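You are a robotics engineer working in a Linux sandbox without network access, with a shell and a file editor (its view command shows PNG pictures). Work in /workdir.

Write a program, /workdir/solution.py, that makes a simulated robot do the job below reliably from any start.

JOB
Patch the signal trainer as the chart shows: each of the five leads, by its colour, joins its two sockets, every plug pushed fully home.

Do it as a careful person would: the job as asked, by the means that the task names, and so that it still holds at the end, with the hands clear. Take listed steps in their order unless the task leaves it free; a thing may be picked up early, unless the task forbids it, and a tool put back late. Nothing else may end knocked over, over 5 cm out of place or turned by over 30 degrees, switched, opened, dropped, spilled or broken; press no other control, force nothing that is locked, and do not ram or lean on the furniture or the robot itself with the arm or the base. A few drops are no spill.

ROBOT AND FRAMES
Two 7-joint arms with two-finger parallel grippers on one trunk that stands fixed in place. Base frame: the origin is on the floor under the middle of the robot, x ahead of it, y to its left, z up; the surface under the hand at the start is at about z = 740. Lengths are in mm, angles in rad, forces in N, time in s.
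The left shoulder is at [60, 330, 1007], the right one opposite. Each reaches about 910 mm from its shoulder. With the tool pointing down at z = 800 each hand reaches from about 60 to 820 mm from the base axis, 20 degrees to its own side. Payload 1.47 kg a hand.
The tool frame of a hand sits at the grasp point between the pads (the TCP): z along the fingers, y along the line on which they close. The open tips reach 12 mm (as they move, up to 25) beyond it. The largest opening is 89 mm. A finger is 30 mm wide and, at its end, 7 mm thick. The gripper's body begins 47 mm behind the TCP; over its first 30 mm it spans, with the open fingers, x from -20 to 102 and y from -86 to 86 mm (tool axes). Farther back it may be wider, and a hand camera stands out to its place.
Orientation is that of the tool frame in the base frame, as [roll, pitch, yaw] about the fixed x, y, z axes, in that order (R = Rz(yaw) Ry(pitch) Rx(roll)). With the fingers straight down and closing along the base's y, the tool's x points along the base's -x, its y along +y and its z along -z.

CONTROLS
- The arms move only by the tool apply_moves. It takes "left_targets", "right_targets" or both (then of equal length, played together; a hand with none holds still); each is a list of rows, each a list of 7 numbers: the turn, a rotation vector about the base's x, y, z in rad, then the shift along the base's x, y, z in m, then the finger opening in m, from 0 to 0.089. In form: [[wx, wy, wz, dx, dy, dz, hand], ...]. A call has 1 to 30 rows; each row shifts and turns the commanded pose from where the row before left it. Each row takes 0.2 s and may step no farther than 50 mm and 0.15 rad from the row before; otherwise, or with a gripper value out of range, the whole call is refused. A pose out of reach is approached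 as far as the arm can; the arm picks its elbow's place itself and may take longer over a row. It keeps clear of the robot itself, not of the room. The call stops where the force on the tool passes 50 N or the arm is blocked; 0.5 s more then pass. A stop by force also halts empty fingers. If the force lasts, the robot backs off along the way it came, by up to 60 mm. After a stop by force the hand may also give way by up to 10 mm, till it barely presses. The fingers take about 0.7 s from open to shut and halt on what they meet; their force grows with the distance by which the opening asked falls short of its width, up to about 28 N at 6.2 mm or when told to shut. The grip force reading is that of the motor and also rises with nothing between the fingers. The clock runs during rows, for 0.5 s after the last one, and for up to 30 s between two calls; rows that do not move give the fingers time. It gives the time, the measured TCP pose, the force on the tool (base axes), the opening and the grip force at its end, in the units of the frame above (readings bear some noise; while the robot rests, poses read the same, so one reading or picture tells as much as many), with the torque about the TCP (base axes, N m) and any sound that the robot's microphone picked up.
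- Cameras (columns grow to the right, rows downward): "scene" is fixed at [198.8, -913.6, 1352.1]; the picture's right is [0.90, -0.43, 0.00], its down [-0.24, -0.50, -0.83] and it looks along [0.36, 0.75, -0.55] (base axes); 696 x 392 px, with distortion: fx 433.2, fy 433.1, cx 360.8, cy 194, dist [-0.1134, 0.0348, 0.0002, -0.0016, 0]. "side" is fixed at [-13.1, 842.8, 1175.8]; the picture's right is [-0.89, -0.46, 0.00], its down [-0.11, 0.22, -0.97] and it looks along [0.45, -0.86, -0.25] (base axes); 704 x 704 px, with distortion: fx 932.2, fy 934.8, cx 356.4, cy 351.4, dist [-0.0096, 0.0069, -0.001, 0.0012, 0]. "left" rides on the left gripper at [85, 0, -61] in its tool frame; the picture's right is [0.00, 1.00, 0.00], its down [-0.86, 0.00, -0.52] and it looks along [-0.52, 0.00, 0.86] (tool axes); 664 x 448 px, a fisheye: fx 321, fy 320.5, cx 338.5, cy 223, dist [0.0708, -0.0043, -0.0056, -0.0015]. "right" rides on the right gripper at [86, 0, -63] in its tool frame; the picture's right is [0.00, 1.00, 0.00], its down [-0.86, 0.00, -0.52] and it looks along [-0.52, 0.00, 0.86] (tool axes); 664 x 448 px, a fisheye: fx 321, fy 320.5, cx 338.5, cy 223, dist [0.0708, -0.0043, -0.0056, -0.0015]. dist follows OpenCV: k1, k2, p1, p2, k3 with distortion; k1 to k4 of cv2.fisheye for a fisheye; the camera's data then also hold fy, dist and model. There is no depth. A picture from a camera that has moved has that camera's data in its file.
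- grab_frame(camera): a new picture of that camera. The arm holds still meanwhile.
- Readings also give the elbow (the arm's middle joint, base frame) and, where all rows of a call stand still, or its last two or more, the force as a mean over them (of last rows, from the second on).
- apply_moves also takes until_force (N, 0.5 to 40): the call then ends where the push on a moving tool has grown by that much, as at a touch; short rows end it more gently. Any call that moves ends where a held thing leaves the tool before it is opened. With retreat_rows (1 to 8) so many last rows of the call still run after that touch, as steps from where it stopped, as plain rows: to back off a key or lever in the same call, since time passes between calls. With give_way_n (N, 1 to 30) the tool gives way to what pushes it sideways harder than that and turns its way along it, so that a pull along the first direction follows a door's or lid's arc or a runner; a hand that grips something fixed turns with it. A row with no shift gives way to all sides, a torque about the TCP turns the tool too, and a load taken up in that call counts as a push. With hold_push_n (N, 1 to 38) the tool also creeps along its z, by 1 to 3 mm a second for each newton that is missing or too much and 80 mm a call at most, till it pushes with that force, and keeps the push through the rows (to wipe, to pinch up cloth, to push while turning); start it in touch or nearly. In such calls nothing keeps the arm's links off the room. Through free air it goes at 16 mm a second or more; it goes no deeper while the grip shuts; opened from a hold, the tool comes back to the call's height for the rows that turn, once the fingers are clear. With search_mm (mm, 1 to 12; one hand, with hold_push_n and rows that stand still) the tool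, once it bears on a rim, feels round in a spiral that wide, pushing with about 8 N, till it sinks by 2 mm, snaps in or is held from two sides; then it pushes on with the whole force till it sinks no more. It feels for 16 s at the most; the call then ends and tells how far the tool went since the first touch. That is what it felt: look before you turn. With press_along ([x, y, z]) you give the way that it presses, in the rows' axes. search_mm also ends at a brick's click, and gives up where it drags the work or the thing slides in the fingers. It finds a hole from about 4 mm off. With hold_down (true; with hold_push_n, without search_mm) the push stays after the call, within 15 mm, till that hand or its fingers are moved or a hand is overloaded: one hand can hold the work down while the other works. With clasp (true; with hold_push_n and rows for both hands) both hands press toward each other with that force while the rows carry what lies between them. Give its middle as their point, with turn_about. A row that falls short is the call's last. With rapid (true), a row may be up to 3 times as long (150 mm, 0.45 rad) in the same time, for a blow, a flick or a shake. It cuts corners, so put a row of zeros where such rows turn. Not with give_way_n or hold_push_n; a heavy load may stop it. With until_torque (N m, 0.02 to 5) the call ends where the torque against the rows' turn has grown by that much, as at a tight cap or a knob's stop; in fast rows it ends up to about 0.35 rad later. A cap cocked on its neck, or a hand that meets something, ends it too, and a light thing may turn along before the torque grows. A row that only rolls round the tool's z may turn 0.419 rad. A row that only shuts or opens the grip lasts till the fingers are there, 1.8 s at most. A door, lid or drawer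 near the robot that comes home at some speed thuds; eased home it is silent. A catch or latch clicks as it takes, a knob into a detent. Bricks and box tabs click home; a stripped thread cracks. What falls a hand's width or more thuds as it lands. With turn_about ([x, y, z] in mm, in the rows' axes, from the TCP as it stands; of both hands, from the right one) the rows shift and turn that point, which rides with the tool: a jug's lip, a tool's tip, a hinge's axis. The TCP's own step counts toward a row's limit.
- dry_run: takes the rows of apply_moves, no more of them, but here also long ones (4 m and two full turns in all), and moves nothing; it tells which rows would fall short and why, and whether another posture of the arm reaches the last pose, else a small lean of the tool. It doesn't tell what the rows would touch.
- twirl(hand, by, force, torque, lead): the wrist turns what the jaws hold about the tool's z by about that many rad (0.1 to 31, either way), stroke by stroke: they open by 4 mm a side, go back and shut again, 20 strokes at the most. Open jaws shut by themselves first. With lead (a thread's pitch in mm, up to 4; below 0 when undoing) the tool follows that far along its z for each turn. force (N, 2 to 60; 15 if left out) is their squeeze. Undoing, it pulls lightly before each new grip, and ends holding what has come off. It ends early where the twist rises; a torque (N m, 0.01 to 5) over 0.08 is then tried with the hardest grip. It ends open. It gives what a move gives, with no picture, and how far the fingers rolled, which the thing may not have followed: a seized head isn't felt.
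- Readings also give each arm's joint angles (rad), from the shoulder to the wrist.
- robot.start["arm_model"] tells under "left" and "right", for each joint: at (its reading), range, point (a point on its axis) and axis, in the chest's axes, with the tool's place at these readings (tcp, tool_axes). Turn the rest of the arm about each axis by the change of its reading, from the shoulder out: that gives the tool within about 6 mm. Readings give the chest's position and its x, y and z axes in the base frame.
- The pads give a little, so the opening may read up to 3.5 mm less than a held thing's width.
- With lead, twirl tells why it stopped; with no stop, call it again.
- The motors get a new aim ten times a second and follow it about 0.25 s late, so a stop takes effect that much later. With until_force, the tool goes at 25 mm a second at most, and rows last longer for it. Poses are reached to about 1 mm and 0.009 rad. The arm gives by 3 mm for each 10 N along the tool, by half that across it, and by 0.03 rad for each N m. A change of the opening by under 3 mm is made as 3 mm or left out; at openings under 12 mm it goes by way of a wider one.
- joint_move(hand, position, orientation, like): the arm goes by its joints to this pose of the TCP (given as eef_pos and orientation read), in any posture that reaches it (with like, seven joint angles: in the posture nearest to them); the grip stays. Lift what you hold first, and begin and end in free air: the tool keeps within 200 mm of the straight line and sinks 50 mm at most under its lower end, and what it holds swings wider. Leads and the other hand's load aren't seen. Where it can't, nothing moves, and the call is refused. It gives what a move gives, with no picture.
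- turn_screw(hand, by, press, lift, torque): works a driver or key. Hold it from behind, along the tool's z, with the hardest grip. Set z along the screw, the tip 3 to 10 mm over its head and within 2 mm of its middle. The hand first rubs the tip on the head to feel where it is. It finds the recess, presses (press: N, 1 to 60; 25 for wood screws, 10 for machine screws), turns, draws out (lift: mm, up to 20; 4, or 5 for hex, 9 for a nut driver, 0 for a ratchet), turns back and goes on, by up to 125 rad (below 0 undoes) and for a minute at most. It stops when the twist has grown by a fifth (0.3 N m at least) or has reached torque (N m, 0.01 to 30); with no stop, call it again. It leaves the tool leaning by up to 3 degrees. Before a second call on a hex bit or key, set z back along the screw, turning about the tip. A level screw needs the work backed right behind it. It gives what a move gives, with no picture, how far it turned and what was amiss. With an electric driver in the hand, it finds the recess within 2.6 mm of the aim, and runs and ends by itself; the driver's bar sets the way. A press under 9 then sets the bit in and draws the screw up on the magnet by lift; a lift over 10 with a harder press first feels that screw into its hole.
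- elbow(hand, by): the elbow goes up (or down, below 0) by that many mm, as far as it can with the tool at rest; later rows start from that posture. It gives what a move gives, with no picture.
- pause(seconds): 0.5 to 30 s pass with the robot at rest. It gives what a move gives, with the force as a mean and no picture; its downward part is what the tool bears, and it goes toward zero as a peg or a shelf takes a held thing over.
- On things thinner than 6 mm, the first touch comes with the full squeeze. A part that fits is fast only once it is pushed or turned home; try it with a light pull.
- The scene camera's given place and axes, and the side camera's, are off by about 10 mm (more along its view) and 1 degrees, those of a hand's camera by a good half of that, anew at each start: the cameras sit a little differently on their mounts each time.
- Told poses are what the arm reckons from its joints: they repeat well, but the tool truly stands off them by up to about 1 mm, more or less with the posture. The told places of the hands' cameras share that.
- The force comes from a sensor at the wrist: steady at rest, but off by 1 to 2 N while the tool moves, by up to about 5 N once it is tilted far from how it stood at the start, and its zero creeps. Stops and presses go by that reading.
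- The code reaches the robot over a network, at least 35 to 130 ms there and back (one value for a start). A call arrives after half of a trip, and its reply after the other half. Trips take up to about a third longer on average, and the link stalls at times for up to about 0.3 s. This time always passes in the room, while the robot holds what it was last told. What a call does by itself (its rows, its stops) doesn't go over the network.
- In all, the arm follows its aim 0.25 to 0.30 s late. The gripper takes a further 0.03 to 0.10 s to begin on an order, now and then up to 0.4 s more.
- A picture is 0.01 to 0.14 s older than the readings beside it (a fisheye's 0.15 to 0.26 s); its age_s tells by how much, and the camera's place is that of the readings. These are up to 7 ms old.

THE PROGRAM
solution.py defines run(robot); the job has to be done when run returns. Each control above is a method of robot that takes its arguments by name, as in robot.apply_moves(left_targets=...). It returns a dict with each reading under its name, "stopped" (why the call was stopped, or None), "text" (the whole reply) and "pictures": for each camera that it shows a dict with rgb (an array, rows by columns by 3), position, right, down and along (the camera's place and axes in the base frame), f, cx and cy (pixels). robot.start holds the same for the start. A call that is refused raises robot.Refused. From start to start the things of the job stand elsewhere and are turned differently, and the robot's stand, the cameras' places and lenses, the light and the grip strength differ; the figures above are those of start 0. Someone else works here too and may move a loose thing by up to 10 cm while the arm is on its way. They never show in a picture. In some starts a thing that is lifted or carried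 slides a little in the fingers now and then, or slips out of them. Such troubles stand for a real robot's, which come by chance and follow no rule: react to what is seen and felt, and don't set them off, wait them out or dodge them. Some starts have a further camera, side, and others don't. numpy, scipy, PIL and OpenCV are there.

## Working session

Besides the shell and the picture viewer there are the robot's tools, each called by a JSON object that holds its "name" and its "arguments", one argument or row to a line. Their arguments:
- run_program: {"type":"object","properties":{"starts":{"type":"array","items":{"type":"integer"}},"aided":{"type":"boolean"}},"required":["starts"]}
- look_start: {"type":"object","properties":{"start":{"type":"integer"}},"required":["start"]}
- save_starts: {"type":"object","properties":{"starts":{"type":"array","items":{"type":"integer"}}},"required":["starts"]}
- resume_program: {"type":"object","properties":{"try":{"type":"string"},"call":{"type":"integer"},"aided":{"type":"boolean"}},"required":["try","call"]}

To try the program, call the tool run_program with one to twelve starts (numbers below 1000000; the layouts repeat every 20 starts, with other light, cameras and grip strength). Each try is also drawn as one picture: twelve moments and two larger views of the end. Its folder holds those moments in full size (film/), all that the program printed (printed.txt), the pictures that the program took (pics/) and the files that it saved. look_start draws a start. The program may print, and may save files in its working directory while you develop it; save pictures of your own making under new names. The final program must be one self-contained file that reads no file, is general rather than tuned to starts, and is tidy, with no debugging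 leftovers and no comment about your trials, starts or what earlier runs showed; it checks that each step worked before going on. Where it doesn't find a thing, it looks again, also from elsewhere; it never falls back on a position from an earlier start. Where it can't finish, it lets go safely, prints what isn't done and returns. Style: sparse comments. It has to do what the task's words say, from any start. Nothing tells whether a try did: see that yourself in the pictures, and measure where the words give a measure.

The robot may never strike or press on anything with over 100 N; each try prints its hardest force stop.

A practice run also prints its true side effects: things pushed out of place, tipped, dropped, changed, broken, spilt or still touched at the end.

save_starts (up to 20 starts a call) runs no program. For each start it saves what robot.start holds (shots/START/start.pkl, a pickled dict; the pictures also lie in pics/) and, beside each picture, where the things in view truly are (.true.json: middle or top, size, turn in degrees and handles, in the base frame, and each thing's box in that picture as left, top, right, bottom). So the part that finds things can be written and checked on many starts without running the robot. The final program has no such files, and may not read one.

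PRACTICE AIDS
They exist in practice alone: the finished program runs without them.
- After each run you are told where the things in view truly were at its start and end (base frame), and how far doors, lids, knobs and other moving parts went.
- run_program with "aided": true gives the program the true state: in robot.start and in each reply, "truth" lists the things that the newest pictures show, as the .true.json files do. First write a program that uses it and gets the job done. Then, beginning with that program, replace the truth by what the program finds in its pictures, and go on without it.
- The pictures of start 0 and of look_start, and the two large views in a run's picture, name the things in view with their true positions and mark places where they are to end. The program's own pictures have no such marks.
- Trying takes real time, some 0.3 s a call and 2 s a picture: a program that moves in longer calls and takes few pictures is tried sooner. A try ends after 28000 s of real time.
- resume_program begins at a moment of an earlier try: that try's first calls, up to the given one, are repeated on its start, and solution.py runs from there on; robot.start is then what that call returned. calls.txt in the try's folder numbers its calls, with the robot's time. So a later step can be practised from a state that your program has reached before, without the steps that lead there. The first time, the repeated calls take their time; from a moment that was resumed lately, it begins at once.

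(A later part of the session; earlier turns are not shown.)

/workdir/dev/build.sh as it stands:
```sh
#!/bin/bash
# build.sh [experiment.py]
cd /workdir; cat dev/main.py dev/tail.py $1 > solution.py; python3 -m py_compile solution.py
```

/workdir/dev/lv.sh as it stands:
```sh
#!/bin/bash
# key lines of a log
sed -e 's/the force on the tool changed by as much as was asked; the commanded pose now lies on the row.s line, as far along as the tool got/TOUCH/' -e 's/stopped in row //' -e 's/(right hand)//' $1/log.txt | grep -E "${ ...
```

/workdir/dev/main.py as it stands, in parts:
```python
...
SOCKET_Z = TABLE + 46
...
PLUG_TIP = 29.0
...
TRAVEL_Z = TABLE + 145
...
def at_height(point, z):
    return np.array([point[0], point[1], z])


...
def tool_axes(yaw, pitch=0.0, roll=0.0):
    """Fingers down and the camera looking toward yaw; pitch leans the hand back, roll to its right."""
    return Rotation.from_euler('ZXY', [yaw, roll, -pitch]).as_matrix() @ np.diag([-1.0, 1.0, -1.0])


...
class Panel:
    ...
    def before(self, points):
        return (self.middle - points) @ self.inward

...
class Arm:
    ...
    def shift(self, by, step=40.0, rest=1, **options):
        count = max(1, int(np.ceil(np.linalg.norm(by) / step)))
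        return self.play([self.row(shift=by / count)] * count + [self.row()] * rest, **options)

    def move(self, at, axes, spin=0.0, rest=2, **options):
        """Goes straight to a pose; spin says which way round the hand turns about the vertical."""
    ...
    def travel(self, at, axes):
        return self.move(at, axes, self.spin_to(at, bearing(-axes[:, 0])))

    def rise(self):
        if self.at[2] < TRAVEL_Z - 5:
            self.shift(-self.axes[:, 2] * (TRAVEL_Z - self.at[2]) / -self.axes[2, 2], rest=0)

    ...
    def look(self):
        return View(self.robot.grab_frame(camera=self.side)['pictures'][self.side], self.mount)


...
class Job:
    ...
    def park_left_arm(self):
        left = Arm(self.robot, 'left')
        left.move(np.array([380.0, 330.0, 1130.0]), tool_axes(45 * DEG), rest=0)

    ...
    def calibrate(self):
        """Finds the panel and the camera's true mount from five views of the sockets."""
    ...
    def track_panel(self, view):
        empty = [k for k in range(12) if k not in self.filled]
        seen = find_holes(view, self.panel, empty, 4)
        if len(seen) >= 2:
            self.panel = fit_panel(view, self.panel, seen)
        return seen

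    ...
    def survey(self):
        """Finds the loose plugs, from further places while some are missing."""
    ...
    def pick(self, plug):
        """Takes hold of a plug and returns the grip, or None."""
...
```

View /workdir/view/a.png

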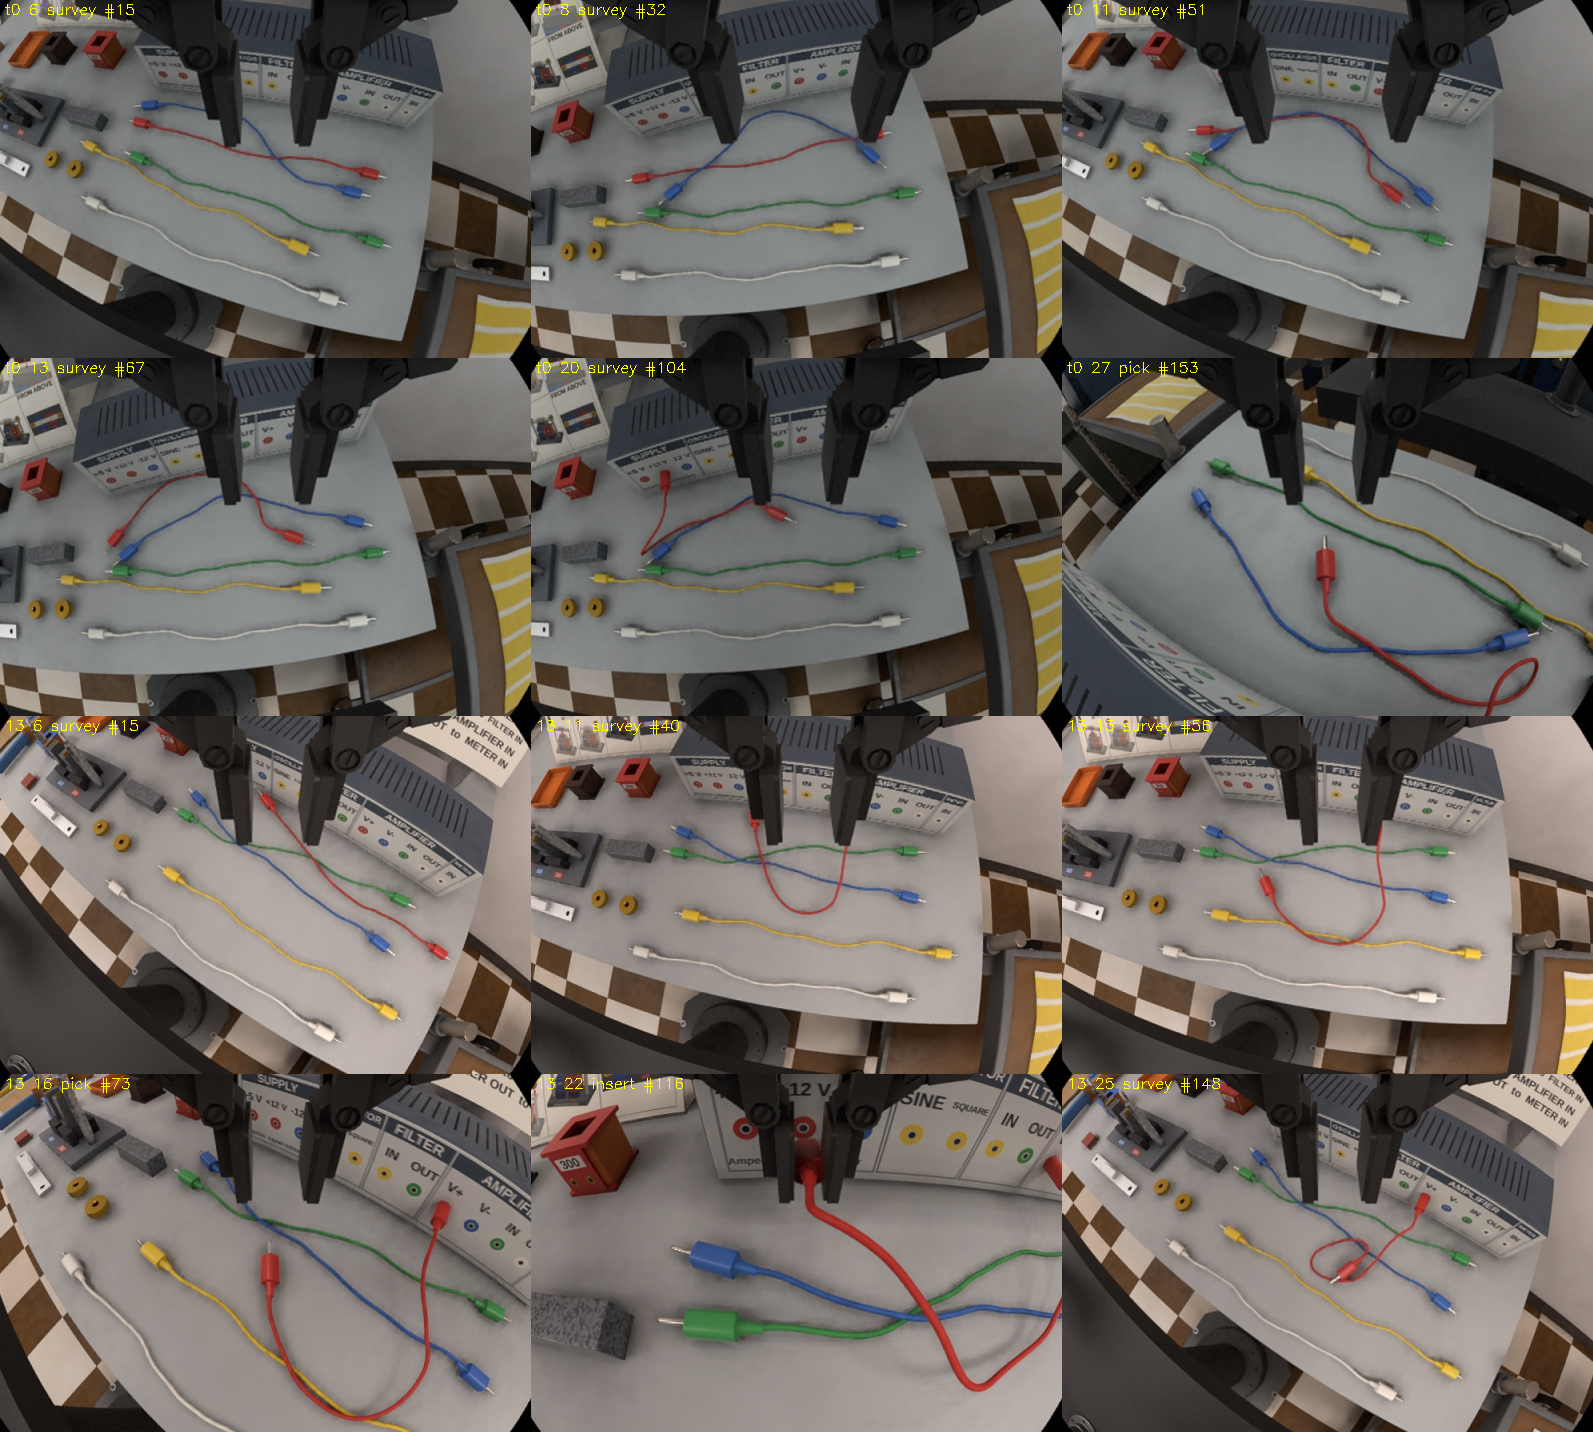

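```bash
cd /workdir; for s in 0 13 7 10; do grep -B1 "< pick = Grip" runs/011_start$s/log.txt | grep -o "w [0-9.]* J" | tr -d 'wJ\n'; echo; done; dev/lv.sh runs/011_start13 '^ *#1(0[5-9]|1[0-9]|2[0-4]) ' 420; python3 dev/lg.py 8 2 280,40,375,240 011_start13:insert 011_start10:insert 011_start7:insert
```

```text
 26.1  26.1  17.1  14.4  14.4  17.1  17.7  17.1  17.1  17.1  17.1  17.1  17.1  17.1  17.1  17.7  14.4  14.4 
 14.4  14.4  17.2  17.2  17.2  14.4  17.2  17.6  17.2  16.8  14.4  16.0  16.4  15.6  17.2  17.2 
 14.8  27.6  14.3  14.3  17.2  14.3  14.3  14.3  27.6  14.3  14.3  14.3  14.3  14.3  14.3  14.3  14.3  14.3 
 14.4  15.2  14.4  15.6  14.4  14.4  14.4  14.4  14.4  14.4  14.4 
#105 t176 r n1 [407.2 -94.1 885.2] F [-0.4 -0.4  0. ] w 24.0 J [ 1.1 -0.5  2.4]  
#106 t181 r n4 [407.3 -92.5 782.3] F [-0.1 -0.2 -0.1] w 24.0 J [ 1.1 -0.5  2.3] {'until_force': 6} 
#107 t182 r n1 [407.2 -93.4 782.5] F [-0.1 -0.1  0.2] w 24.0 J [ 1.1 -0.5  2.3]  
#108 t184 r n8 [407.6 -93.6 766.9] F [-0.1 -0.1  0.2] w 24.0 J [ 1.1 -0.5  2.2] {'until_force': 2.5} 
#109 t186 r n3 [407.5 -93.6 766.9] F [-0.3 -0.1  0.2] w 14.4 J [ 1.1 -0.5  2.2]  
#110 t187 r n3 [407.5 -93.1 884.4] F [-0.3  0.1 -0.3] w 14.4 J [ 1.2 -0.6  2.4]  
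#111 t193 r n30 [497.7 -50.9 884.9] F [-0.3 -0.2  0. ] w 14.4 J [ 0.9 -0.3 -1.8]  
#112 t196 r n8 [515.5 -42.8 884.9] F [-0.2 -0.1 -0.3] w 14.4 J [ 0.8 -0.2 -2.6]  
#113 t197 r n5 [514.3 -40.4 806. ] F [-0.1  0.1 -0.5] w 14.4 J [ 0.8 -0.2 -2.7]  
#114 PIC 21 insert
#115 t199 r n4 [529.9 -41.9 806.1] F [ 0.1 -0.2 -0.4] w 14.4 J [ 0.7 -0.2 -2.7]  
#116 PIC 22 insert
#117 t200 r n2 [533.8 -40.9 805. ] F [-0.3 -0.2 -0.3] w 14.4 J [ 0.7 -0.2 -2.7]  
#118 t201 r n2 [534.9 -41.9 806.2] F [-0.2 -0.2 -0.2] w 14.4 J [ 0.7 -0.2 -2.7]  
#119 t202 r n2 [533.5 -40.9 805.9] F [-0.2 -0.2 -0.3] w 14.4 J [ 0.7 -0.2 -2.7]  
#120 t204 r n8 [537.5 -40.4 804.9] F [-0.5  0.1  0. ] w 14.4 J [ 0.7 -0.2 -2.7] {'until_force': 7} 7 : TOUCH
#121 t216 r n3 [541.6 -40.9 810. ] F [-8.1 -0.2  0.9] w 14.4 J [ 0.7 -0.2 -2.7] {'hold_push_n': 9, 'search_mm': 5} the right tool went since the first touch: [3.9, -0.6, 5.4] | 3 : it sank and bears again, or is held from two sides; the commanded pose is now the measured one
#122 t219 r n11 [548.5 -39.7 806.6] F [-18.5  -2.8   3.1] w 14.4 J [ 0.7 -0.2 -2.7]  
#123 t220 r n2 [548.3 -39.9 806.3] F [-4.6  1.4 -2.6] w 14.4 J [ 0.7 -0.2 -2.7]  
#124 t221 r n2 [550.5 -39.6 892.3] F [-8.  -1.4  6.1] w 14.4 J [ 0.7 -0.2 -2.7]  
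```

View /workdir/view/a.png

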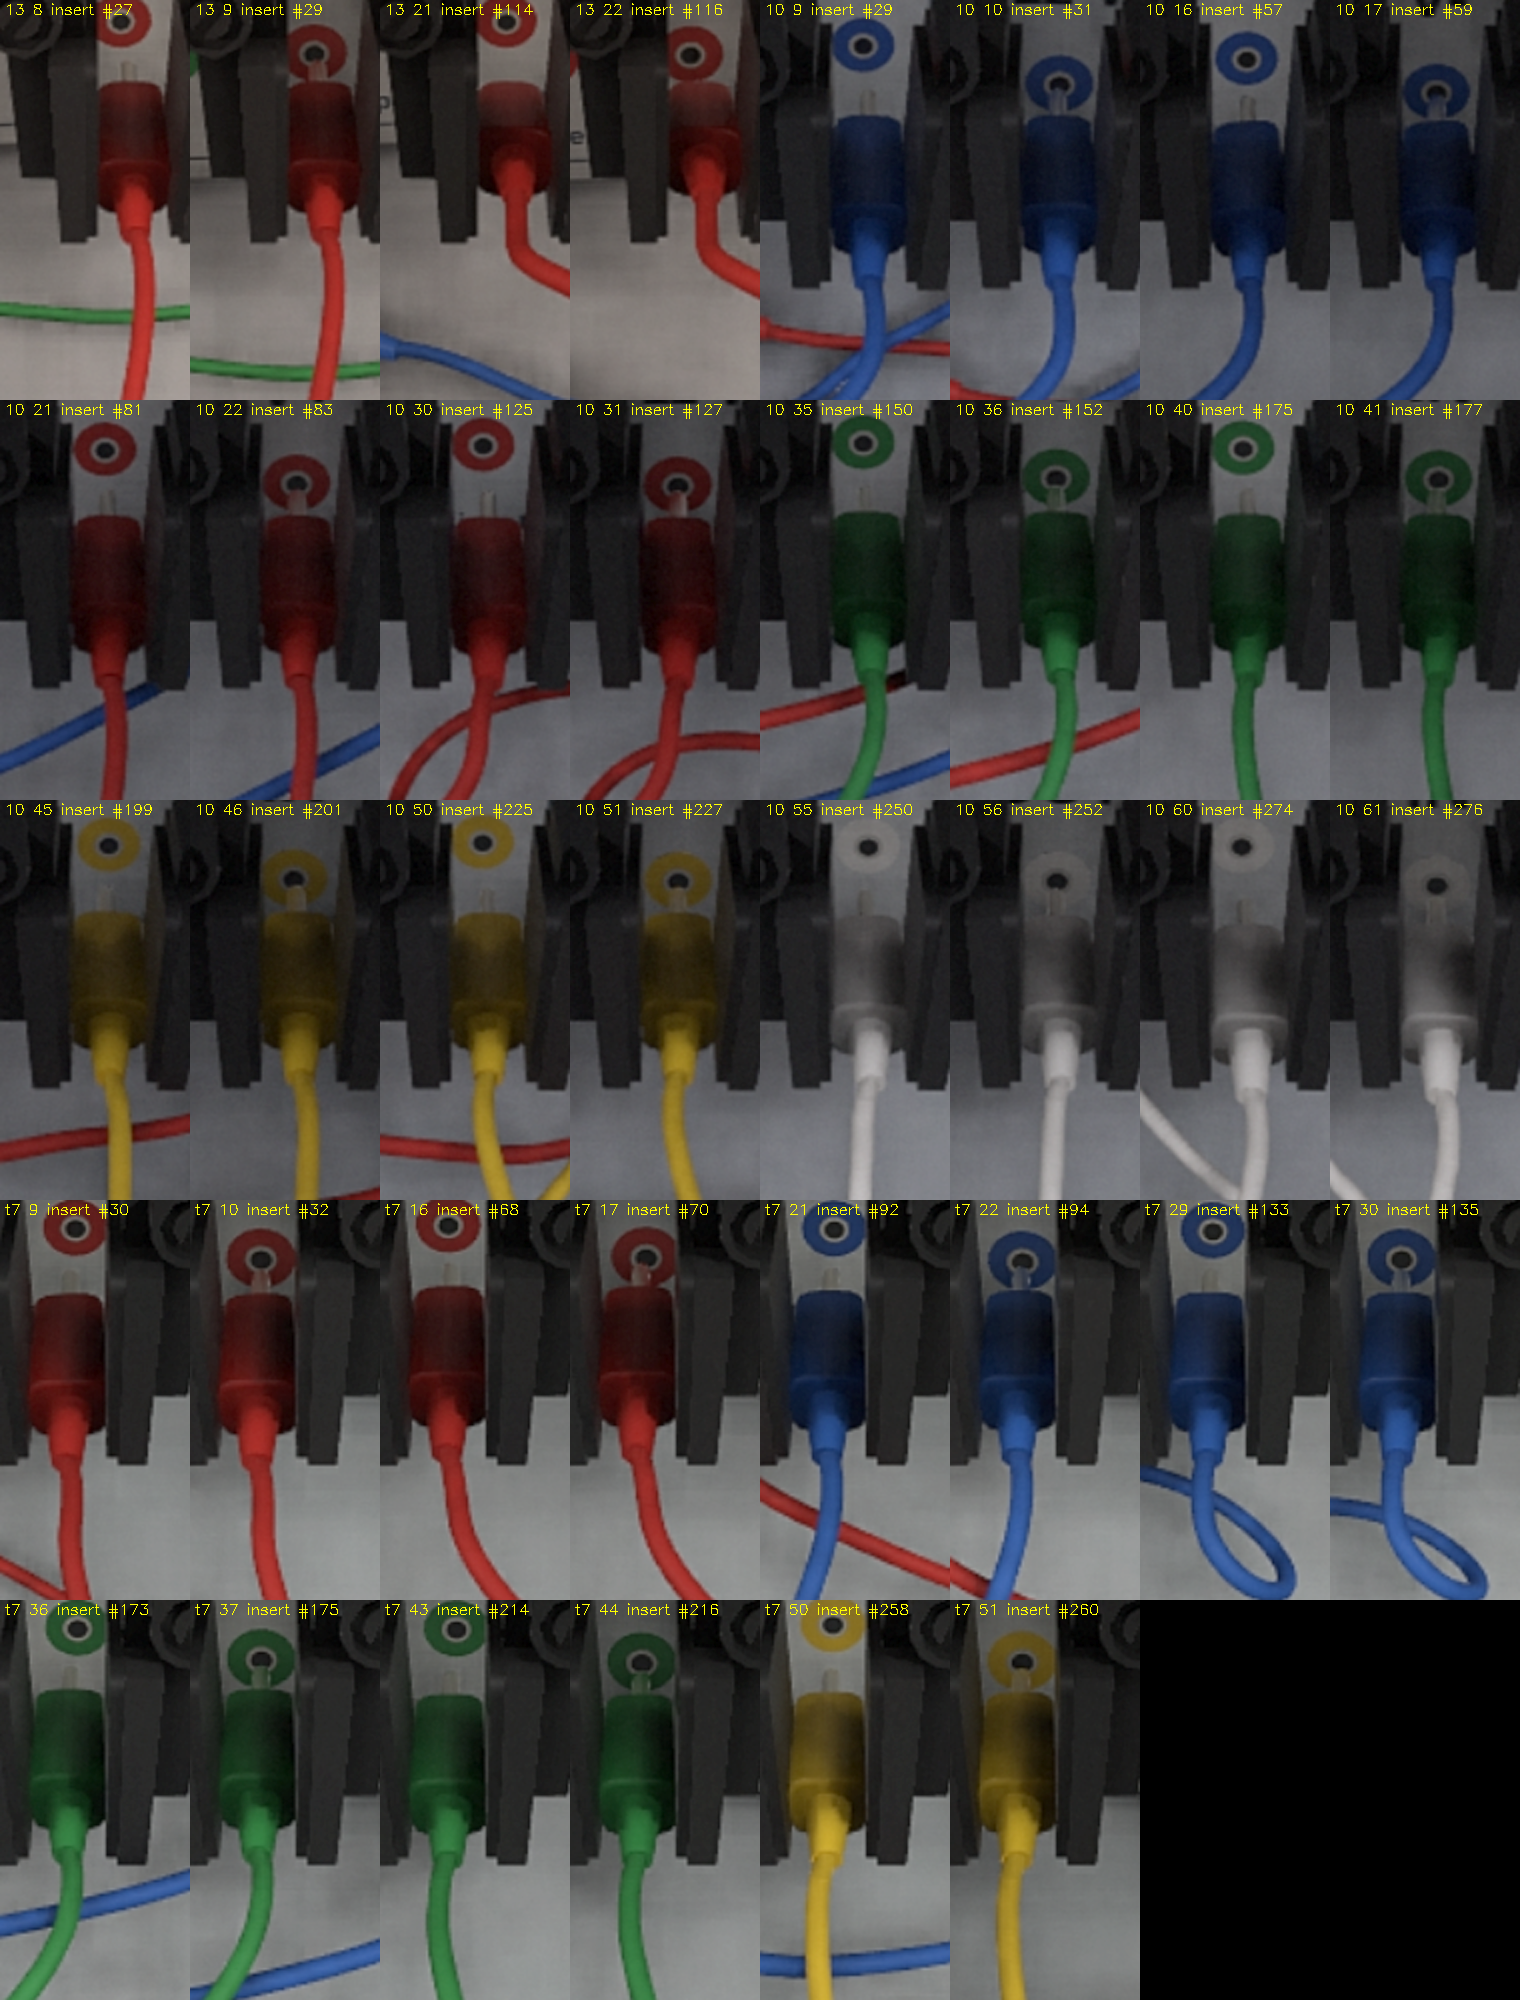

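```bash
cd /workdir; grep -E "track_panel" runs/011_start10/log.txt | sed 's/.*\] \[/[/' | awk 'NR%3==0' | tr '\n' ' '; cat > dev/e1.py <<'E'
def _experiment(j):
    arm = j.arm; j.park_left_arm(); assert j.calibrate(); arm.grip(24.0); j.survey()
    out = open('forces.txt', 'w')
    print(j.panel.middle, np.degrees(j.panel.yaw), [(p.colour, round(j.panel.before(p.at)), round((p.at - j.panel.middle) @ j.panel.left)) for p in j.lying if j.panel.before(p.at) < 80], file=out)
    plug = max((p for p in j.lying if p.colour == 'yellow'), key=lambda p: p.at[1])
    grip = j.pick(plug); arm.rise(); tip = grip.held - [PLUG_TIP, 0, 0]
    def pose(k, gap):
        axes = tool_axes(j.panel.yaw); return at_height(j.panel.sockets[k] - gap * j.panel.inward, SOCKET_Z) - axes @ tip, axes
    depth = lambda: -j.panel.before(arm.at + arm.axes @ tip)
    at, axes = pose(11, 22); arm.travel(at_height(at, TRAVEL_Z), axes)
    for k in (8, 9, 10, 11):
        arm.move(*pose(k, 9), rest=3); j.track_panel(arm.look()); m0 = j.panel.sockets[k].copy()
        at, axes = pose(k, 3)
        for _ in range(3):
            e = at + axes @ tip - arm.at - arm.axes @ tip
            if np.linalg.norm(e) > 0.3: arm.shift(e)
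        inw = j.panel.inward; line = []
        if not arm.shift(14 * inw, step=2, until_force=12): line.append('T')
        snap = False
        for i in range(22):
            line.append(f'{depth():.1f}:{-arm.force @ inw:.0f}' + ('S' if 'snap' in arm.reply['text'] else ''))
            snap |= 'snap' in arm.reply['text']
            if (snap and k < 11) or depth() > 22 or -arm.force @ inw > 40: break
            arm.shift(1.0 * inw, rest=0)
        print(k, *line, file=out, flush=True)
        arm.shift(-30 * inw, step=3); j.track_panel(arm.look()); print('  moved', j.panel.sockets[k] - m0, arm.width, file=out, flush=True)
E
dev/build.sh dev/e1.py
```

```text
[ 566.3 -245.5  785.5] -2.03   [ 565.4 -245.3  785.5] -1.93   [ 565.7 -245.5  785.5] -2.01   [ 567.  -245.9  785.5] -2.20   [ 565.6 -245.2  785.5] -1.98   [ 565.5 -245.1  785.5] -1.93   [ 566.  -245.2  785.5] -2.07   [ 566.  -245.6  785.5] -2.00   [ 566.3 -245.3  785.5] -2.26   [ 566.4 -245.7  785.5] -2.06   [ 566.4 -245.7  785.5] -2.06   [ 566.4 -245.7  785.5] -2.06   
```

{"name": "run_program", "arguments": {
  "starts": [10,1,3,4,6,12,16,19],
  "aided": true
}}

```text
start 10: the program ran to its end; ended at 123 s after 107 calls; force stops 0; side effects: yellow patch a is still touched; picture: runs/012_start10/film.png
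truly, at the start (base frame, mm): red patch lead middle [483.0, -256.0, 743.0]; red patch plug middle [516.0, -71.0, 747.0], turned 73.0 degrees; red patch plug middle [448.0, -441.0, 747.0], turned 135.0 degrees; blue patch lead middle [493.0, -140.0, 743.0]; blue patch plug middle [519.0, 46.0, 747.0], turned 117.0 degrees; blue patch plug middle [479.0, -327.0, 748.0], turned -11.0 degrees; yellow patch lead middle [323.0, -230.0, 743.0]; yellow patch plug middle [323.0, -42.0, 747.0], turned -19.0 degrees; yellow patch plug middle [323.0, -418.0, 747.0], turned -165.0 degrees; green patch lead middle [384.0, -215.0, 743.0]; green patch plug middle [401.0, -27.0, 747.0], turned 174.0 degrees; green patch plug middle [367.0, -402.0, 747.0], turned 0.0 degrees; white patch lead middle [250.0, -170.0, 743.0]; white patch plug middle [246.0, 18.0, 747.0], turned 6.0 degrees; white patch plug middle [253.0, -358.0, 747.0], turned 175.0 degrees; brass thumb nut middle [319.0, 68.0, 747.0], turned -90.0 degrees
truly, at the end (base frame, mm): red patch lead middle [483.0, -256.0, 743.0]; red patch plug middle [516.0, -71.0, 747.0], turned 73.0 degrees; red patch plug middle [448.0, -441.0, 747.0], turned 135.0 degrees; blue patch lead middle [493.0, -140.0, 743.0]; blue patch plug middle [519.0, 46.0, 747.0], turned 117.0 degrees; blue patch plug middle [479.0, -327.0, 748.0], turned -11.0 degrees; yellow patch lead middle [401.0, -364.0, 756.0]; yellow patch plug middle [535.0, -437.0, 786.0], turned -13.0 degrees; yellow patch plug middle [300.0, -416.0, 747.0], turned 6.0 degrees; green patch lead middle [384.0, -215.0, 743.0]; green patch plug middle [401.0, -27.0, 747.0], turned 149.0 degrees; green patch plug middle [367.0, -402.0, 747.0], turned 58.0 degrees;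 white patch lead middle [250.0, -170.0, 743.0]; white patch plug middle [246.0, 18.0, 747.0], turned 4.0 degrees; white patch plug middle [253.0, -358.0, 747.0], turned 176.0 degrees; signal trainer middle [622.0, -248.0, 795.0], turned -92.0 degrees

start 1: the program ran to its end; ended at 111 s after 96 calls; force stops 0; side effects: yellow patch a is still touched; picture: runs/012_start1/film.png
truly, at the start (base frame, mm): red patch lead middle [512.0, -228.0, 743.0]; red patch plug middle [515.0, -40.0, 747.0], turned -4.0 degrees; red patch plug middle [508.0, -416.0, 747.0], turned 179.0 degrees; blue patch lead middle [452.0, -216.0, 743.0]; blue patch plug middle [453.0, -28.0, 747.0], turned -171.0 degrees; blue patch plug middle [452.0, -404.0, 747.0], turned -9.0 degrees; yellow patch lead middle [373.0, -230.0, 743.0]; yellow patch plug middle [373.0, -42.0, 747.0], turned -19.0 degrees; yellow patch plug middle [373.0, -418.0, 747.0], turned -165.0 degrees; green patch lead middle [408.0, -226.0, 743.0]; green patch plug middle [408.0, -38.0, 747.0], turned 179.0 degrees; green patch plug middle [408.0, -414.0, 747.0], turned 5.0 degrees; white patch lead middle [332.0, -157.0, 743.0]; white patch plug middle [327.0, 31.0, 747.0], turned 6.0 degrees; white patch plug middle [337.0, -345.0, 747.0], turned 175.0 degrees; brass thumb nut middle [369.0, 68.0, 747.0], turned -90.0 degrees
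truly, at the end (base frame, mm): red patch lead middle [512.0, -228.0, 743.0]; red patch plug middle [515.0, -40.0, 747.0], turned -4.0 degrees; red patch plug middle [508.0, -416.0, 747.0], turned 179.0 degrees; blue patch lead middle [452.0, -216.0, 743.0]; blue patch plug middle [453.0, -28.0, 747.0], turned -171.0 degrees; blue patch plug middle [452.0, -404.0, 747.0], turned -9.0 degrees; yellow patch lead middle [426.0, -336.0, 755.0]; yellow patch plug middle [563.0, -387.0, 787.0], turned 18.0 degrees; yellow patch plug middle [367.0, -413.0, 747.0], turned -164.0 degrees; green patch lead middle [408.0, -226.0, 743.0]; green patch plug middle [408.0, -38.0, 747.0], turned 171.0 degrees; green patch plug middle [408.0, -414.0, 747.0], turned 14.0 degrees; white patch lead middle [332.0, -157.0, 743.0]; white patch plug middle [327.0, 31.0, 747.0], turned -38.0 degrees; white patch plug middle [337.0, -345.0, 747.0], turned 14.0 degrees; signal trainer middle [631.0, -190.0, 795.0], turned -85.0 degrees

start 3: the program ran to its end; ended at 113 s after 102 calls; force stops 0; side effects: yellow patch a is still touched; picture: runs/012_start3/film.png
truly, at the start (base frame, mm): red patch lead middle [625.0, -148.0, 743.0]; red patch plug middle [665.0, 36.0, 747.0], turned -9.0 degrees; red patch plug middle [584.0, -331.0, 747.0], turned 0.0 degrees; blue patch lead middle [572.0, -251.0, 743.0]; blue patch plug middle [564.0, -63.0, 747.0], turned 109.0 degrees; blue patch plug middle [582.0, -439.0, 747.0], turned 92.0 degrees; yellow patch lead middle [453.0, -132.0, 743.0]; yellow patch plug middle [424.0, 54.0, 747.0], turned 12.0 degrees; yellow patch plug middle [480.0, -317.0, 747.0], turned -177.0 degrees; green patch lead middle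 [506.0, -212.0, 743.0]; green patch plug middle [508.0, -24.0, 747.0], turned 178.0 degrees; green patch plug middle [504.0, -400.0, 747.0], turned 5.0 degrees; white patch lead middle [411.0, -218.0, 743.0]; white patch plug middle [419.0, -30.0, 747.0], turned 2.0 degrees; white patch plug middle [403.0, -406.0, 747.0], turned 172.0 degrees; brass thumb nut middle [469.0, 68.0, 747.0], turned -90.0 degrees
truly, at the end (base frame, mm): red patch lead middle [625.0, -148.0, 743.0]; red patch plug middle [665.0, 36.0, 747.0], turned -4.0 degrees; red patch plug middle [584.0, -331.0, 747.0], turned 0.0 degrees; blue patch lead middle [572.0, -251.0, 743.0]; blue patch plug middle [564.0, -63.0, 747.0], turned 109.0 degrees; blue patch plug middle [582.0, -439.0, 747.0], turned 92.0 degrees; yellow patch lead middle [513.0, -431.0, 761.0]; yellow patch plug middle [666.0, -436.0, 786.0], turned 8.0 degrees; yellow patch plug middle [488.0, -306.0, 749.0], turned 151.0 degrees; green patch lead middle [506.0, -212.0, 743.0]; green patch plug middle [508.0, -24.0, 747.0], turned -172.0 degrees; green patch plug middle [504.0, -400.0, 747.0], turned -16.0 degrees; white patch lead middle [411.0, -218.0, 743.0]; white patch plug middle [419.0, -30.0, 747.0], turned 10.0 degrees; white patch plug middle [403.0, -406.0, 747.0], turned 165.0 degrees; signal trainer middle [731.0, -238.0, 795.0], turned -85.0 degrees

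start 4: the program ran to its end; ended at 132 s after 124 calls; force stops 0; side effects: yellow patch a is still touched; picture: runs/012_start4/film.png
truly, at the start (base frame, mm): red patch lead middle [479.0, -165.0, 743.0]; red patch plug middle [503.0, 22.0, 747.0], turned -10.0 degrees; red patch plug middle [454.0, -351.0, 747.0], turned 172.0 degrees; blue patch lead middle [396.0, -185.0, 743.0]; blue patch plug middle [397.0, 2.0, 747.0], turned -172.0 degrees; blue patch plug middle [395.0, -373.0, 747.0], turned -9.0 degrees; yellow patch lead middle [326.0, -206.0, 743.0]; yellow patch plug middle [328.0, -18.0, 747.0], turned 3.0 degrees; yellow patch plug middle [324.0, -394.0, 747.0], turned 173.0 degrees; green patch lead middle [361.0, -186.0, 743.0]; green patch plug middle [365.0, 2.0, 747.0], turned 178.0 degrees; green patch plug middle [357.0, -373.0, 747.0], turned 4.0 degrees; white patch lead middle [270.0, -229.0, 743.0]; white patch plug middle [292.0, -43.0, 747.0], turned -2.0 degrees; white patch plug middle [248.0, -416.0, 747.0], turned 167.0 degrees; iron yoke middle [409.0, 100.0, 753.0], turned -90.0 degrees
truly, at the end (base frame, mm): red patch lead middle [479.0, -165.0, 743.0]; red patch plug middle [503.0, 22.0, 747.0], turned -10.0 degrees; red patch plug middle [454.0, -351.0, 747.0], turned 172.0 degrees; blue patch lead middle [396.0, -185.0, 743.0]; blue patch plug middle [397.0, 2.0, 747.0], turned -172.0 degrees; blue patch plug middle [395.0, -373.0, 747.0], turned -9.0 degrees; yellow patch lead middle [378.0, -311.0, 756.0]; yellow patch plug middle [519.0, -368.0, 786.0], turned -68.0 degrees; yellow patch plug middle [326.0, -387.0, 747.0], turned -156.0 degrees; green patch lead middle [361.0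, -186.0, 743.0]; green patch plug middle [365.0, 2.0, 747.0], turned 170.0 degrees; green patch plug middle [357.0, -374.0, 747.0], turned 23.0 degrees; white patch lead middle [270.0, -229.0, 743.0]; white patch plug middle [292.0, -43.0, 747.0], turned 55.0 degrees; white patch plug middle [248.0, -416.0, 747.0], turned 112.0 degrees; signal trainer middle [603.0, -182.0, 795.0], turned -95.0 degrees

start 6: the program ran to its end; ended at 118 s after 103 calls; force stops 0; side effects: yellow patch a is still touched; picture: runs/012_start6/film.png
truly, at the start (base frame, mm): red patch lead middle [536.0, -203.0, 743.0]; red patch plug middle [537.0, -15.0, 747.0], turned -4.0 degrees; red patch plug middle [533.0, -391.0, 747.0], turned 179.0 degrees; blue patch lead middle [493.0, -194.0, 743.0]; blue patch plug middle [490.0, -6.0, 747.0], turned -170.0 degrees; blue patch plug middle [497.0, -382.0, 747.0], turned -7.0 degrees; yellow patch lead middle [421.0, -182.0, 743.0]; yellow patch plug middle [417.0, 6.0, 747.0], turned 5.0 degrees; yellow patch plug middle [425.0, -370.0, 747.0], turned 175.0 degrees; green patch lead middle [460.0, -230.0, 743.0]; green patch plug middle [460.0, -42.0, 747.0], turned -156.0 degrees; green patch plug middle [460.0, -418.0, 747.0], turned -20.0 degrees; white patch lead middle [379.0, -211.0, 743.0]; white patch plug middle [364.0, -24.0, 747.0], turned 9.0 degrees; white patch plug middle [393.0, -398.0, 747.0], turned 178.0 degrees; brass thumb nut middle [419.0, 68.0, 747.0], turned -90.0 degrees
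truly, at the end (base frame, mm): red patch lead middle [536.0, -203.0, 743.0]; red patch plug middle [537.0, -15.0, 747.0], turned -4.0 degrees; red patch plug middle [533.0, -391.0, 747.0], turned 179.0 degrees; blue patch lead middle [493.0, -194.0, 743.0]; blue patch plug middle [490.0, -6.0, 747.0], turned -170.0 degrees; blue patch plug middle [497.0, -382.0, 747.0], turned -7.0 degrees; yellow patch lead middle [424.0, -322.0, 777.0]; yellow patch plug middle [546.0, -405.0, 786.0], turned 24.0 degrees; yellow patch plug middle [433.0, -354.0, 747.0], turned -118.0 degrees; green patch lead middle [460.0, -230.0, 743.0]; green patch plug middle [460.0, -42.0, 747.0], turned -153.0 degrees; green patch plug middle [460.0, -418.0, 747.0], turned 5.0 degrees; white patch lead middle [379.0, -211.0, 743.0]; white patch plug middle [364.0, -24.0, 747.0], turned 46.0 degrees; white patch plug middle [393.0, -398.0, 747.0], turned 100.0 degrees; signal trainer middle [651.0, -230.0, 795.0], turned -102.0 degrees

start 12: the program ran to its end; ended at 114 s after 99 calls; force stops 0; side effects: yellow patch a is still touched; picture: runs/012_start12/film.png
truly, at the start (base frame, mm): red patch lead middle [580.0, -268.0, 743.0]; red patch plug middle [580.0, -80.0, 747.0], turned -3.0 degrees; red patch plug middle [581.0, -456.0, 747.0], turned 180.0 degrees; blue patch lead middle [485.0, -219.0, 743.0]; blue patch plug middle [468.0, -32.0, 747.0], turned -166.0 degrees; blue patch plug middle [501.0, -406.0, 747.0], turned -3.0 degrees; yellow patch lead middle [369.0, -208.0, 743.0]; yellow patch plug middle [369.0, -20.0, 747.0], turned 3.0 degrees; yellow patch plug middle [369.0, -396.0, 747.0], turned 174.0 degrees; green patch lead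 middle [415.0, -216.0, 743.0]; green patch plug middle [412.0, -28.0, 747.0], turned -180.0 degrees; green patch plug middle [419.0, -404.0, 747.0], turned 6.0 degrees; white patch lead middle [332.0, -204.0, 743.0]; white patch plug middle [335.0, -16.0, 747.0], turned 4.0 degrees; white patch plug middle [328.0, -392.0, 747.0], turned 173.0 degrees; brass thumb nut middle [369.0, 68.0, 747.0], turned -90.0 degrees
truly, at the end (base frame, mm): red patch lead middle [580.0, -268.0, 743.0]; red patch plug middle [580.0, -80.0, 747.0], turned -3.0 degrees; red patch plug middle [581.0, -456.0, 747.0], turned 180.0 degrees; blue patch lead middle [485.0, -219.0, 743.0]; blue patch plug middle [468.0, -32.0, 747.0], turned -166.0 degrees; blue patch plug middle [501.0, -406.0, 747.0], turned -3.0 degrees; yellow patch lead middle [463.0, -367.0, 755.0]; yellow patch plug middle [596.0, -443.0, 786.0], turned -12.0 degrees; yellow patch plug middle [344.0, -398.0, 747.0], turned -74.0 degrees; green patch lead middle [413.0, -216.0, 743.0]; green patch plug middle [412.0, -28.0, 747.0], turned -172.0 degrees; green patch plug middle [419.0, -404.0, 747.0], turned 82.0 degrees; white patch lead middle [332.0, -204.0, 743.0]; white patch plug middle [335.0, -16.0, 747.0], turned 68.0 degrees; white patch plug middle [328.0, -392.0, 747.0], turned 7.0 degrees; signal trainer middle [672.0, -249.0, 795.0], turned -88.0 degrees

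start 16: the program ran to its end; ended at 127 s after 105 calls; force stops 0; side effects: yellow patch a is still touched; picture: runs/012_start16/film.png
truly, at the start (base frame, mm): red patch lead middle [567.0, -284.0, 743.0]; red patch plug middle [598.0, -99.0, 747.0], turned -25.0 degrees; red patch plug middle [538.0, -470.0, 747.0], turned 179.0 degrees; blue patch lead middle [585.0, -362.0, 743.0]; blue patch plug middle [641.0, -184.0, 747.0], turned 84.0 degrees; blue patch plug middle [555.0, -548.0, 747.0], turned 40.0 degrees; yellow patch lead middle [423.0, -330.0, 743.0]; yellow patch plug middle [423.0, -142.0, 747.0], turned -19.0 degrees; yellow patch plug middle [423.0, -518.0, 747.0], turned -165.0 degrees; green patch lead middle [485.0, -317.0, 743.0]; green patch plug middle [500.0, -130.0, 747.0], turned 175.0 degrees; green patch plug middle [471.0, -505.0, 747.0], turned 1.0 degrees; white patch lead middle [381.0, -327.0, 743.0]; white patch plug middle [385.0, -139.0, 747.0], turned 3.0 degrees; white patch plug middle [375.0, -515.0, 747.0], turned 172.0 degrees; brass thumb nut middle [419.0, -32.0, 747.0], turned -90.0 degrees
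truly, at the end (base frame, mm): red patch lead middle [567.0, -284.0, 743.0]; red patch plug middle [598.0, -99.0, 747.0], turned -25.0 degrees; red patch plug middle [538.0, -470.0, 747.0], turned 179.0 degrees; blue patch lead middle [585.0, -362.0, 743.0]; blue patch plug middle [641.0, -184.0, 747.0], turned 85.0 degrees; blue patch plug middle [555.0, -548.0, 747.0], turned 40.0 degrees; yellow patch lead middle [489.0, -469.0, 755.0]; yellow patch plug middle [612.0, -549.0, 786.0], turned 12.0 degrees; yellow patch plug middle [408.0, -521.0, 747.0], turned 172.0 degrees; green patch lead middle [485.0, -317.0, 743.0]; green patch plug middle [500.0, -130.0, 747.0], turned 156.0 degrees; green patch plug middle [471.0, -505.0, 747.0], turned 52.0 degrees; white patch lead middle [381.0, -327.0, 743.0]; white patch plug middle [385.0, -139.0, 747.0], turned 40.0 degrees; white patch plug middle [375.0, -515.0, 747.0], turned 131.0 degrees; signal trainer middle [702.0, -360.0, 795.0], turned -93.0 degrees

start 19: the program ran to its end; ended at 118 s after 100 calls; force stops 0; side effects: yellow patch a is still touched; picture: runs/012_start19/film.png
truly, at the start (base frame, mm): red patch lead middle [511.0, -122.0, 743.0]; red patch plug middle [516.0, 66.0, 747.0], turned -5.0 degrees; red patch plug middle [505.0, -310.0, 747.0], turned 178.0 degrees; blue patch lead middle [520.0, -265.0, 743.0]; blue patch plug middle [525.0, -77.0, 747.0], turned -173.0 degrees; blue patch plug middle [516.0, -453.0, 747.0], turned -10.0 degrees; yellow patch lead middle [373.0, -230.0, 743.0]; yellow patch plug middle [373.0, -42.0, 747.0], turned -19.0 degrees; yellow patch plug middle [373.0, -418.0, 747.0], turned -165.0 degrees; green patch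 lead middle [428.0, -221.0, 743.0]; green patch plug middle [430.0, -33.0, 747.0], turned 179.0 degrees; green patch plug middle [427.0, -409.0, 747.0], turned 5.0 degrees; white patch lead middle [320.0, -213.0, 743.0]; white patch plug middle [306.0, -26.0, 747.0], turned 9.0 degrees; white patch plug middle [334.0, -401.0, 747.0], turned 178.0 degrees; brass thumb nut middle [369.0, 68.0, 747.0], turned -90.0 degrees
truly, at the end (base frame, mm): red patch lead middle [511.0, -122.0, 743.0]; red patch plug middle [516.0, 66.0, 747.0], turned -5.0 degrees; red patch plug middle [505.0, -310.0, 747.0], turned 178.0 degrees; blue patch lead middle [520.0, -265.0, 743.0]; blue patch plug middle [525.0, -77.0, 747.0], turned -173.0 degrees; blue patch plug middle [516.0, -453.0, 747.0], turned -10.0 degrees; yellow patch lead middle [437.0, -350.0, 755.0]; yellow patch plug middle [581.0, -397.0, 786.0], turned -4.0 degrees; yellow patch plug middle [360.0, -423.0, 747.0], turned -161.0 degrees; green patch lead middle [428.0, -221.0, 743.0]; green patch plug middle [430.0, -33.0, 747.0], turned 170.0 degrees; green patch plug middle [427.0, -409.0, 747.0], turned 29.0 degrees; white patch lead middle [320.0, -213.0, 743.0]; white patch plug middle [306.0, -26.0, 747.0], turned 40.0 degrees; white patch plug middle [334.0, -401.0, 747.0], turned 146.0 degrees; signal trainer middle [634.0, -196.0, 795.0], turned -83.0 degrees
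```

```bash
cd /workdir; for d in runs/012*; do echo $d; cat $d/forces.txt; done
```

```text
runs/012_start1
[ 573.  -194.   785.8] 4.342181906602334 [('red', 45, 156), ('red', 79, -211)]
8 9.5:4 9.9:5 10.4:6 10.9:7 11.3:8 12.5:8 13.6:8 14.9:8S
  moved [-0.   0.2  0. ] 14.3
9 9.5:3 10.0:5 10.7:7 11.2:7 11.2:8 12.3:8 13.2:8 14.3:8 15.2:8S
  moved [ 0.2 -0.1  0. ] 14.3
10 9.3:5 10.1:6 10.2:6 10.9:8 11.4:9 12.2:8 13.7:8 14.7:8S
  moved [-0.3 -0.2  0. ] 14.3
11 9.1:4 9.8:6 10.3:7 10.5:8 11.3:9 12.8:8 13.6:8S 14.3:8 15.1:9 15.1:11 15.1:13 15.1:15 15.2:18 15.2:20 15.2:23 15.3:25 15.4:27 15.5:27 15.5:29 15.6:30 21.0:24 22.5:20
  moved [ 5.2 -0.5  0. ] 14.3
runs/012_start10
[ 565.9 -245.3  785.7] -2.192147691886007 [('red', 57, 169), ('blue', 58, 287)]
8 9.6:5 10.3:6 10.5:7 10.7:8 11.1:10 11.6:11 11.8:12 12.4:14 13.9:12 15.5:12S
  moved [-0.3 -0.3  0. ] 14.4
9 9.4:4 10.2:5 10.4:6 11.0:8 11.2:9 11.8:11 12.0:12 12.6:13 12.8:14 15.0:12S
  moved [0.6 0.2 0. ] 14.4
10 8.7:4 9.6:5 10.1:8 10.1:8 10.9:11 11.0:11 11.9:13 12.1:14 13.6:12 15.0:12S
  moved [-0.7  0.1  0. ] 14.4
11 9.3:4 9.9:4 10.4:7 10.7:8 11.4:9 11.6:10 12.1:12 12.4:13 14.1:12 14.8:12 15.5:13S 16.7:13 16.7:14 16.7:17 16.7:19 16.7:21 16.8:23 16.9:24 16.9:26 17.0:29 17.0:31 17.1:31
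  moved [-0.4  0.1  0. ] 14.4
runs/012_start12
[ 615.2 -250.2  785.5] 1.2839384524337365 [('red', 39, -203), ('red', 32, 169)]
8 10.1:3 10.6:4 11.0:6 11.4:6 11.4:8 12.0:10 12.2:11 12.6:12 15.8:9S
  moved [ 0.1 -0.   0. ] 14.3
9 9.9:3 10.2:4 10.4:5 11.2:7 11.5:8 12.1:10 12.5:13 15.1:9 15.8:9S
  moved [-0.5  0.1  0. ] 14.3
10 9.3:4 9.7:5 10.0:6 10.3:7 11.1:10 11.4:11 12.1:13 14.2:9 15.7:9S
  moved [-0.3 -0.2  0. ] 14.3
11 9.9:3 10.6:4 10.8:5 11.6:7 11.8:8 12.1:9 12.3:10 12.7:12 16.0:9S 16.2:9 17.1:9 17.0:11 17.0:14 17.0:17 17.1:19 17.1:21 17.2:23 17.3:25 17.2:27 17.2:29 17.9:30 18.4:30
  moved [1.1 0.1 0. ] 14.3
runs/012_start16
[ 645.8 -357.4  784.6] -3.036725833674689 [('blue', 15, 170), ('red', 63, 253)]
8 9.2:4 9.7:6 9.9:6 10.6:8 11.0:10 11.3:11 11.4:12 12.6:12 14.1:12 14.8:12S
  moved [ 0.4 -0.2  0. ] 14.4
9 9.5:5 9.7:5 10.1:7 10.4:8 10.8:9 11.0:10 11.7:12 12.9:12 14.0:12 15.1:12S
  moved [0.1 0.2 0. ] 14.4
10 9.1:5 9.9:7 10.2:8 10.6:10 10.9:11 11.7:12 12.5:12 13.0:12 14.0:12 15.5:12S
  moved [0.1 0.1 0. ] 14.4
11 9.4:3 9.6:5 10.1:7 10.3:8 10.8:9 11.2:10 11.9:12 12.0:13 13.9:12 14.8:12S 15.6:12 16.0:14 16.0:16 16.0:19 16.0:21 15.8:23 15.9:26 15.9:26 16.0:29 16.0:30 16.4:32 18.1:32
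  moved [ 0.9 -0.3  0. ] 14.4
runs/012_start19
[ 579.1 -204.1  786. ] 7.461260067923086 [('blue', 37, 129), ('red', 29, 272)]
8 9.6:4 10.2:6 10.5:6 11.1:8 11.3:10 12.3:12 13.8:10 14.3:10 15.7:10S
  moved [0.3 0.1 0. ] 14.3
9 9.3:4 10.0:6 10.5:7 10.7:9 11.1:10 11.9:11 12.2:13 14.5:10S
  moved [0.1 0.3 0. ] 14.3
10 9.2:4 9.6:6 10.0:8 10.2:9 11.2:11 11.2:11 11.3:12 13.9:9 14.7:10S
  moved [-0.2 -0.1  0. ] 14.3
11 9.0:5 9.5:6 10.0:8 10.3:9 10.7:11 10.8:12 13.4:10 13.5:9 14.8:9S 15.2:11 15.2:14 15.1:16 15.2:18 15.0:20 15.1:23 15.1:24 15.1:26 15.2:27 15.2:30 15.5:32 15.6:32 15.6:34
  moved [-0.6 -0.4  0. ] 14.3
runs/012_start3
[ 674.1 -242.4  786.5] 5.096240066880192 [('red', -15, 275)]
8 9.4:6 9.4:6 10.7:8 11.0:9 11.1:10 11.8:11 13.0:11 14.2:11S
  moved [-0.5  0.1  0. ] 14.3
9 8.7:5 9.1:6 9.8:7 10.4:8 11.0:11 11.3:11 12.2:11 12.8:11 14.4:11S
  moved [-0.6 -0.2  0. ] 14.3
10 9.2:4 9.4:6 10.5:8 10.8:9 10.9:9 11.6:12 12.9:11 13.5:11 14.5:11S
  moved [-0.1 -0.5  0. ] 14.3
11 9.0:6 9.3:7 9.8:8 10.6:10 11.0:11 10.9:12 13.1:11 13.6:11S 14.6:11 15.1:14 15.1:16 15.1:18 15.1:20 15.1:23 15.2:25 15.2:26 15.3:29 15.3:31 15.2:33 15.4:36 16.7:34 22.6:20
  moved [ 0.7 -0.1  0. ] 14.3
runs/012_start4
[ 550.9 -177.9  785.7] -4.09544434472295 [('red', 63, 193)]
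8 9.6:5 9.8:6 10.4:8 11.1:10 11.2:11 11.9:13 12.0:14 12.5:15 13.6:15 13.7:16 15.1:16S
  moved [-0.5 -0.2  0. ] 14.4
9 T 0.6:0 1.9:0 2.8:2 3.3:3 3.7:3 4.4:5 4.9:6 6.3:6 6.8:6 8.0:6 8.2:6 9.7:6 10.2:8 10.4:9 10.9:10 11.3:13 11.4:13 12.0:15 12.1:16 13.6:15 14.9:16 16.1:16S
  moved [-0.6 -0.4  0. ] 14.4
10 9.2:5 10.7:6 10.7:6 10.9:7 11.8:10 12.0:11 12.4:12 12.4:13 12.8:15 14.4:15 15.4:15 16.4:14S
  moved [ 0.1 -0.1  0. ] 14.4
11 8.6:5 9.8:6 10.2:8 10.3:8 10.8:9 11.4:12 11.4:13 12.0:14 12.4:17 12.6:18 14.7:16 15.4:16S 16.4:16 16.5:17 16.6:20 16.7:22 16.7:23 16.8:25 16.9:28 16.9:30 16.9:32 16.9:34
  moved [-6.2  1.2  0. ] 14.4
runs/012_start6
[ 601.6 -219.4  785.6] -10.129180363528475 [('red', 36, -174), ('blue', 74, -174)]
8 8.8:4 9.6:4 10.6:6 11.0:6 11.4:8 11.6:9 12.3:11 12.7:12 14.0:12 14.9:12 16.0:12S
  moved [0.3 0.  0. ] 14.4
9 10.3:5 10.4:5 11.0:6 11.3:8 11.9:10 12.9:12 13.0:14 14.4:13 15.0:12 16.8:12S
  moved [-0.1  0.4  0. ] 14.4
10 10.0:5 10.2:6 11.1:8 11.4:9 11.8:11 12.5:12 12.6:13 14.0:13 15.1:12S
  moved [-0.4  0.   0. ] 14.4
11 9.9:4 10.3:5 10.6:6 11.3:8 11.5:9 12.0:10 12.5:12 13.8:12 14.4:12 15.7:12S 16.3:12 16.5:13 16.6:17 16.5:18 16.6:21 16.6:23 16.7:25 17.1:28 20.4:24 21.9:22 24.3:12
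  moved [0. 0. 0.] 14.4
```

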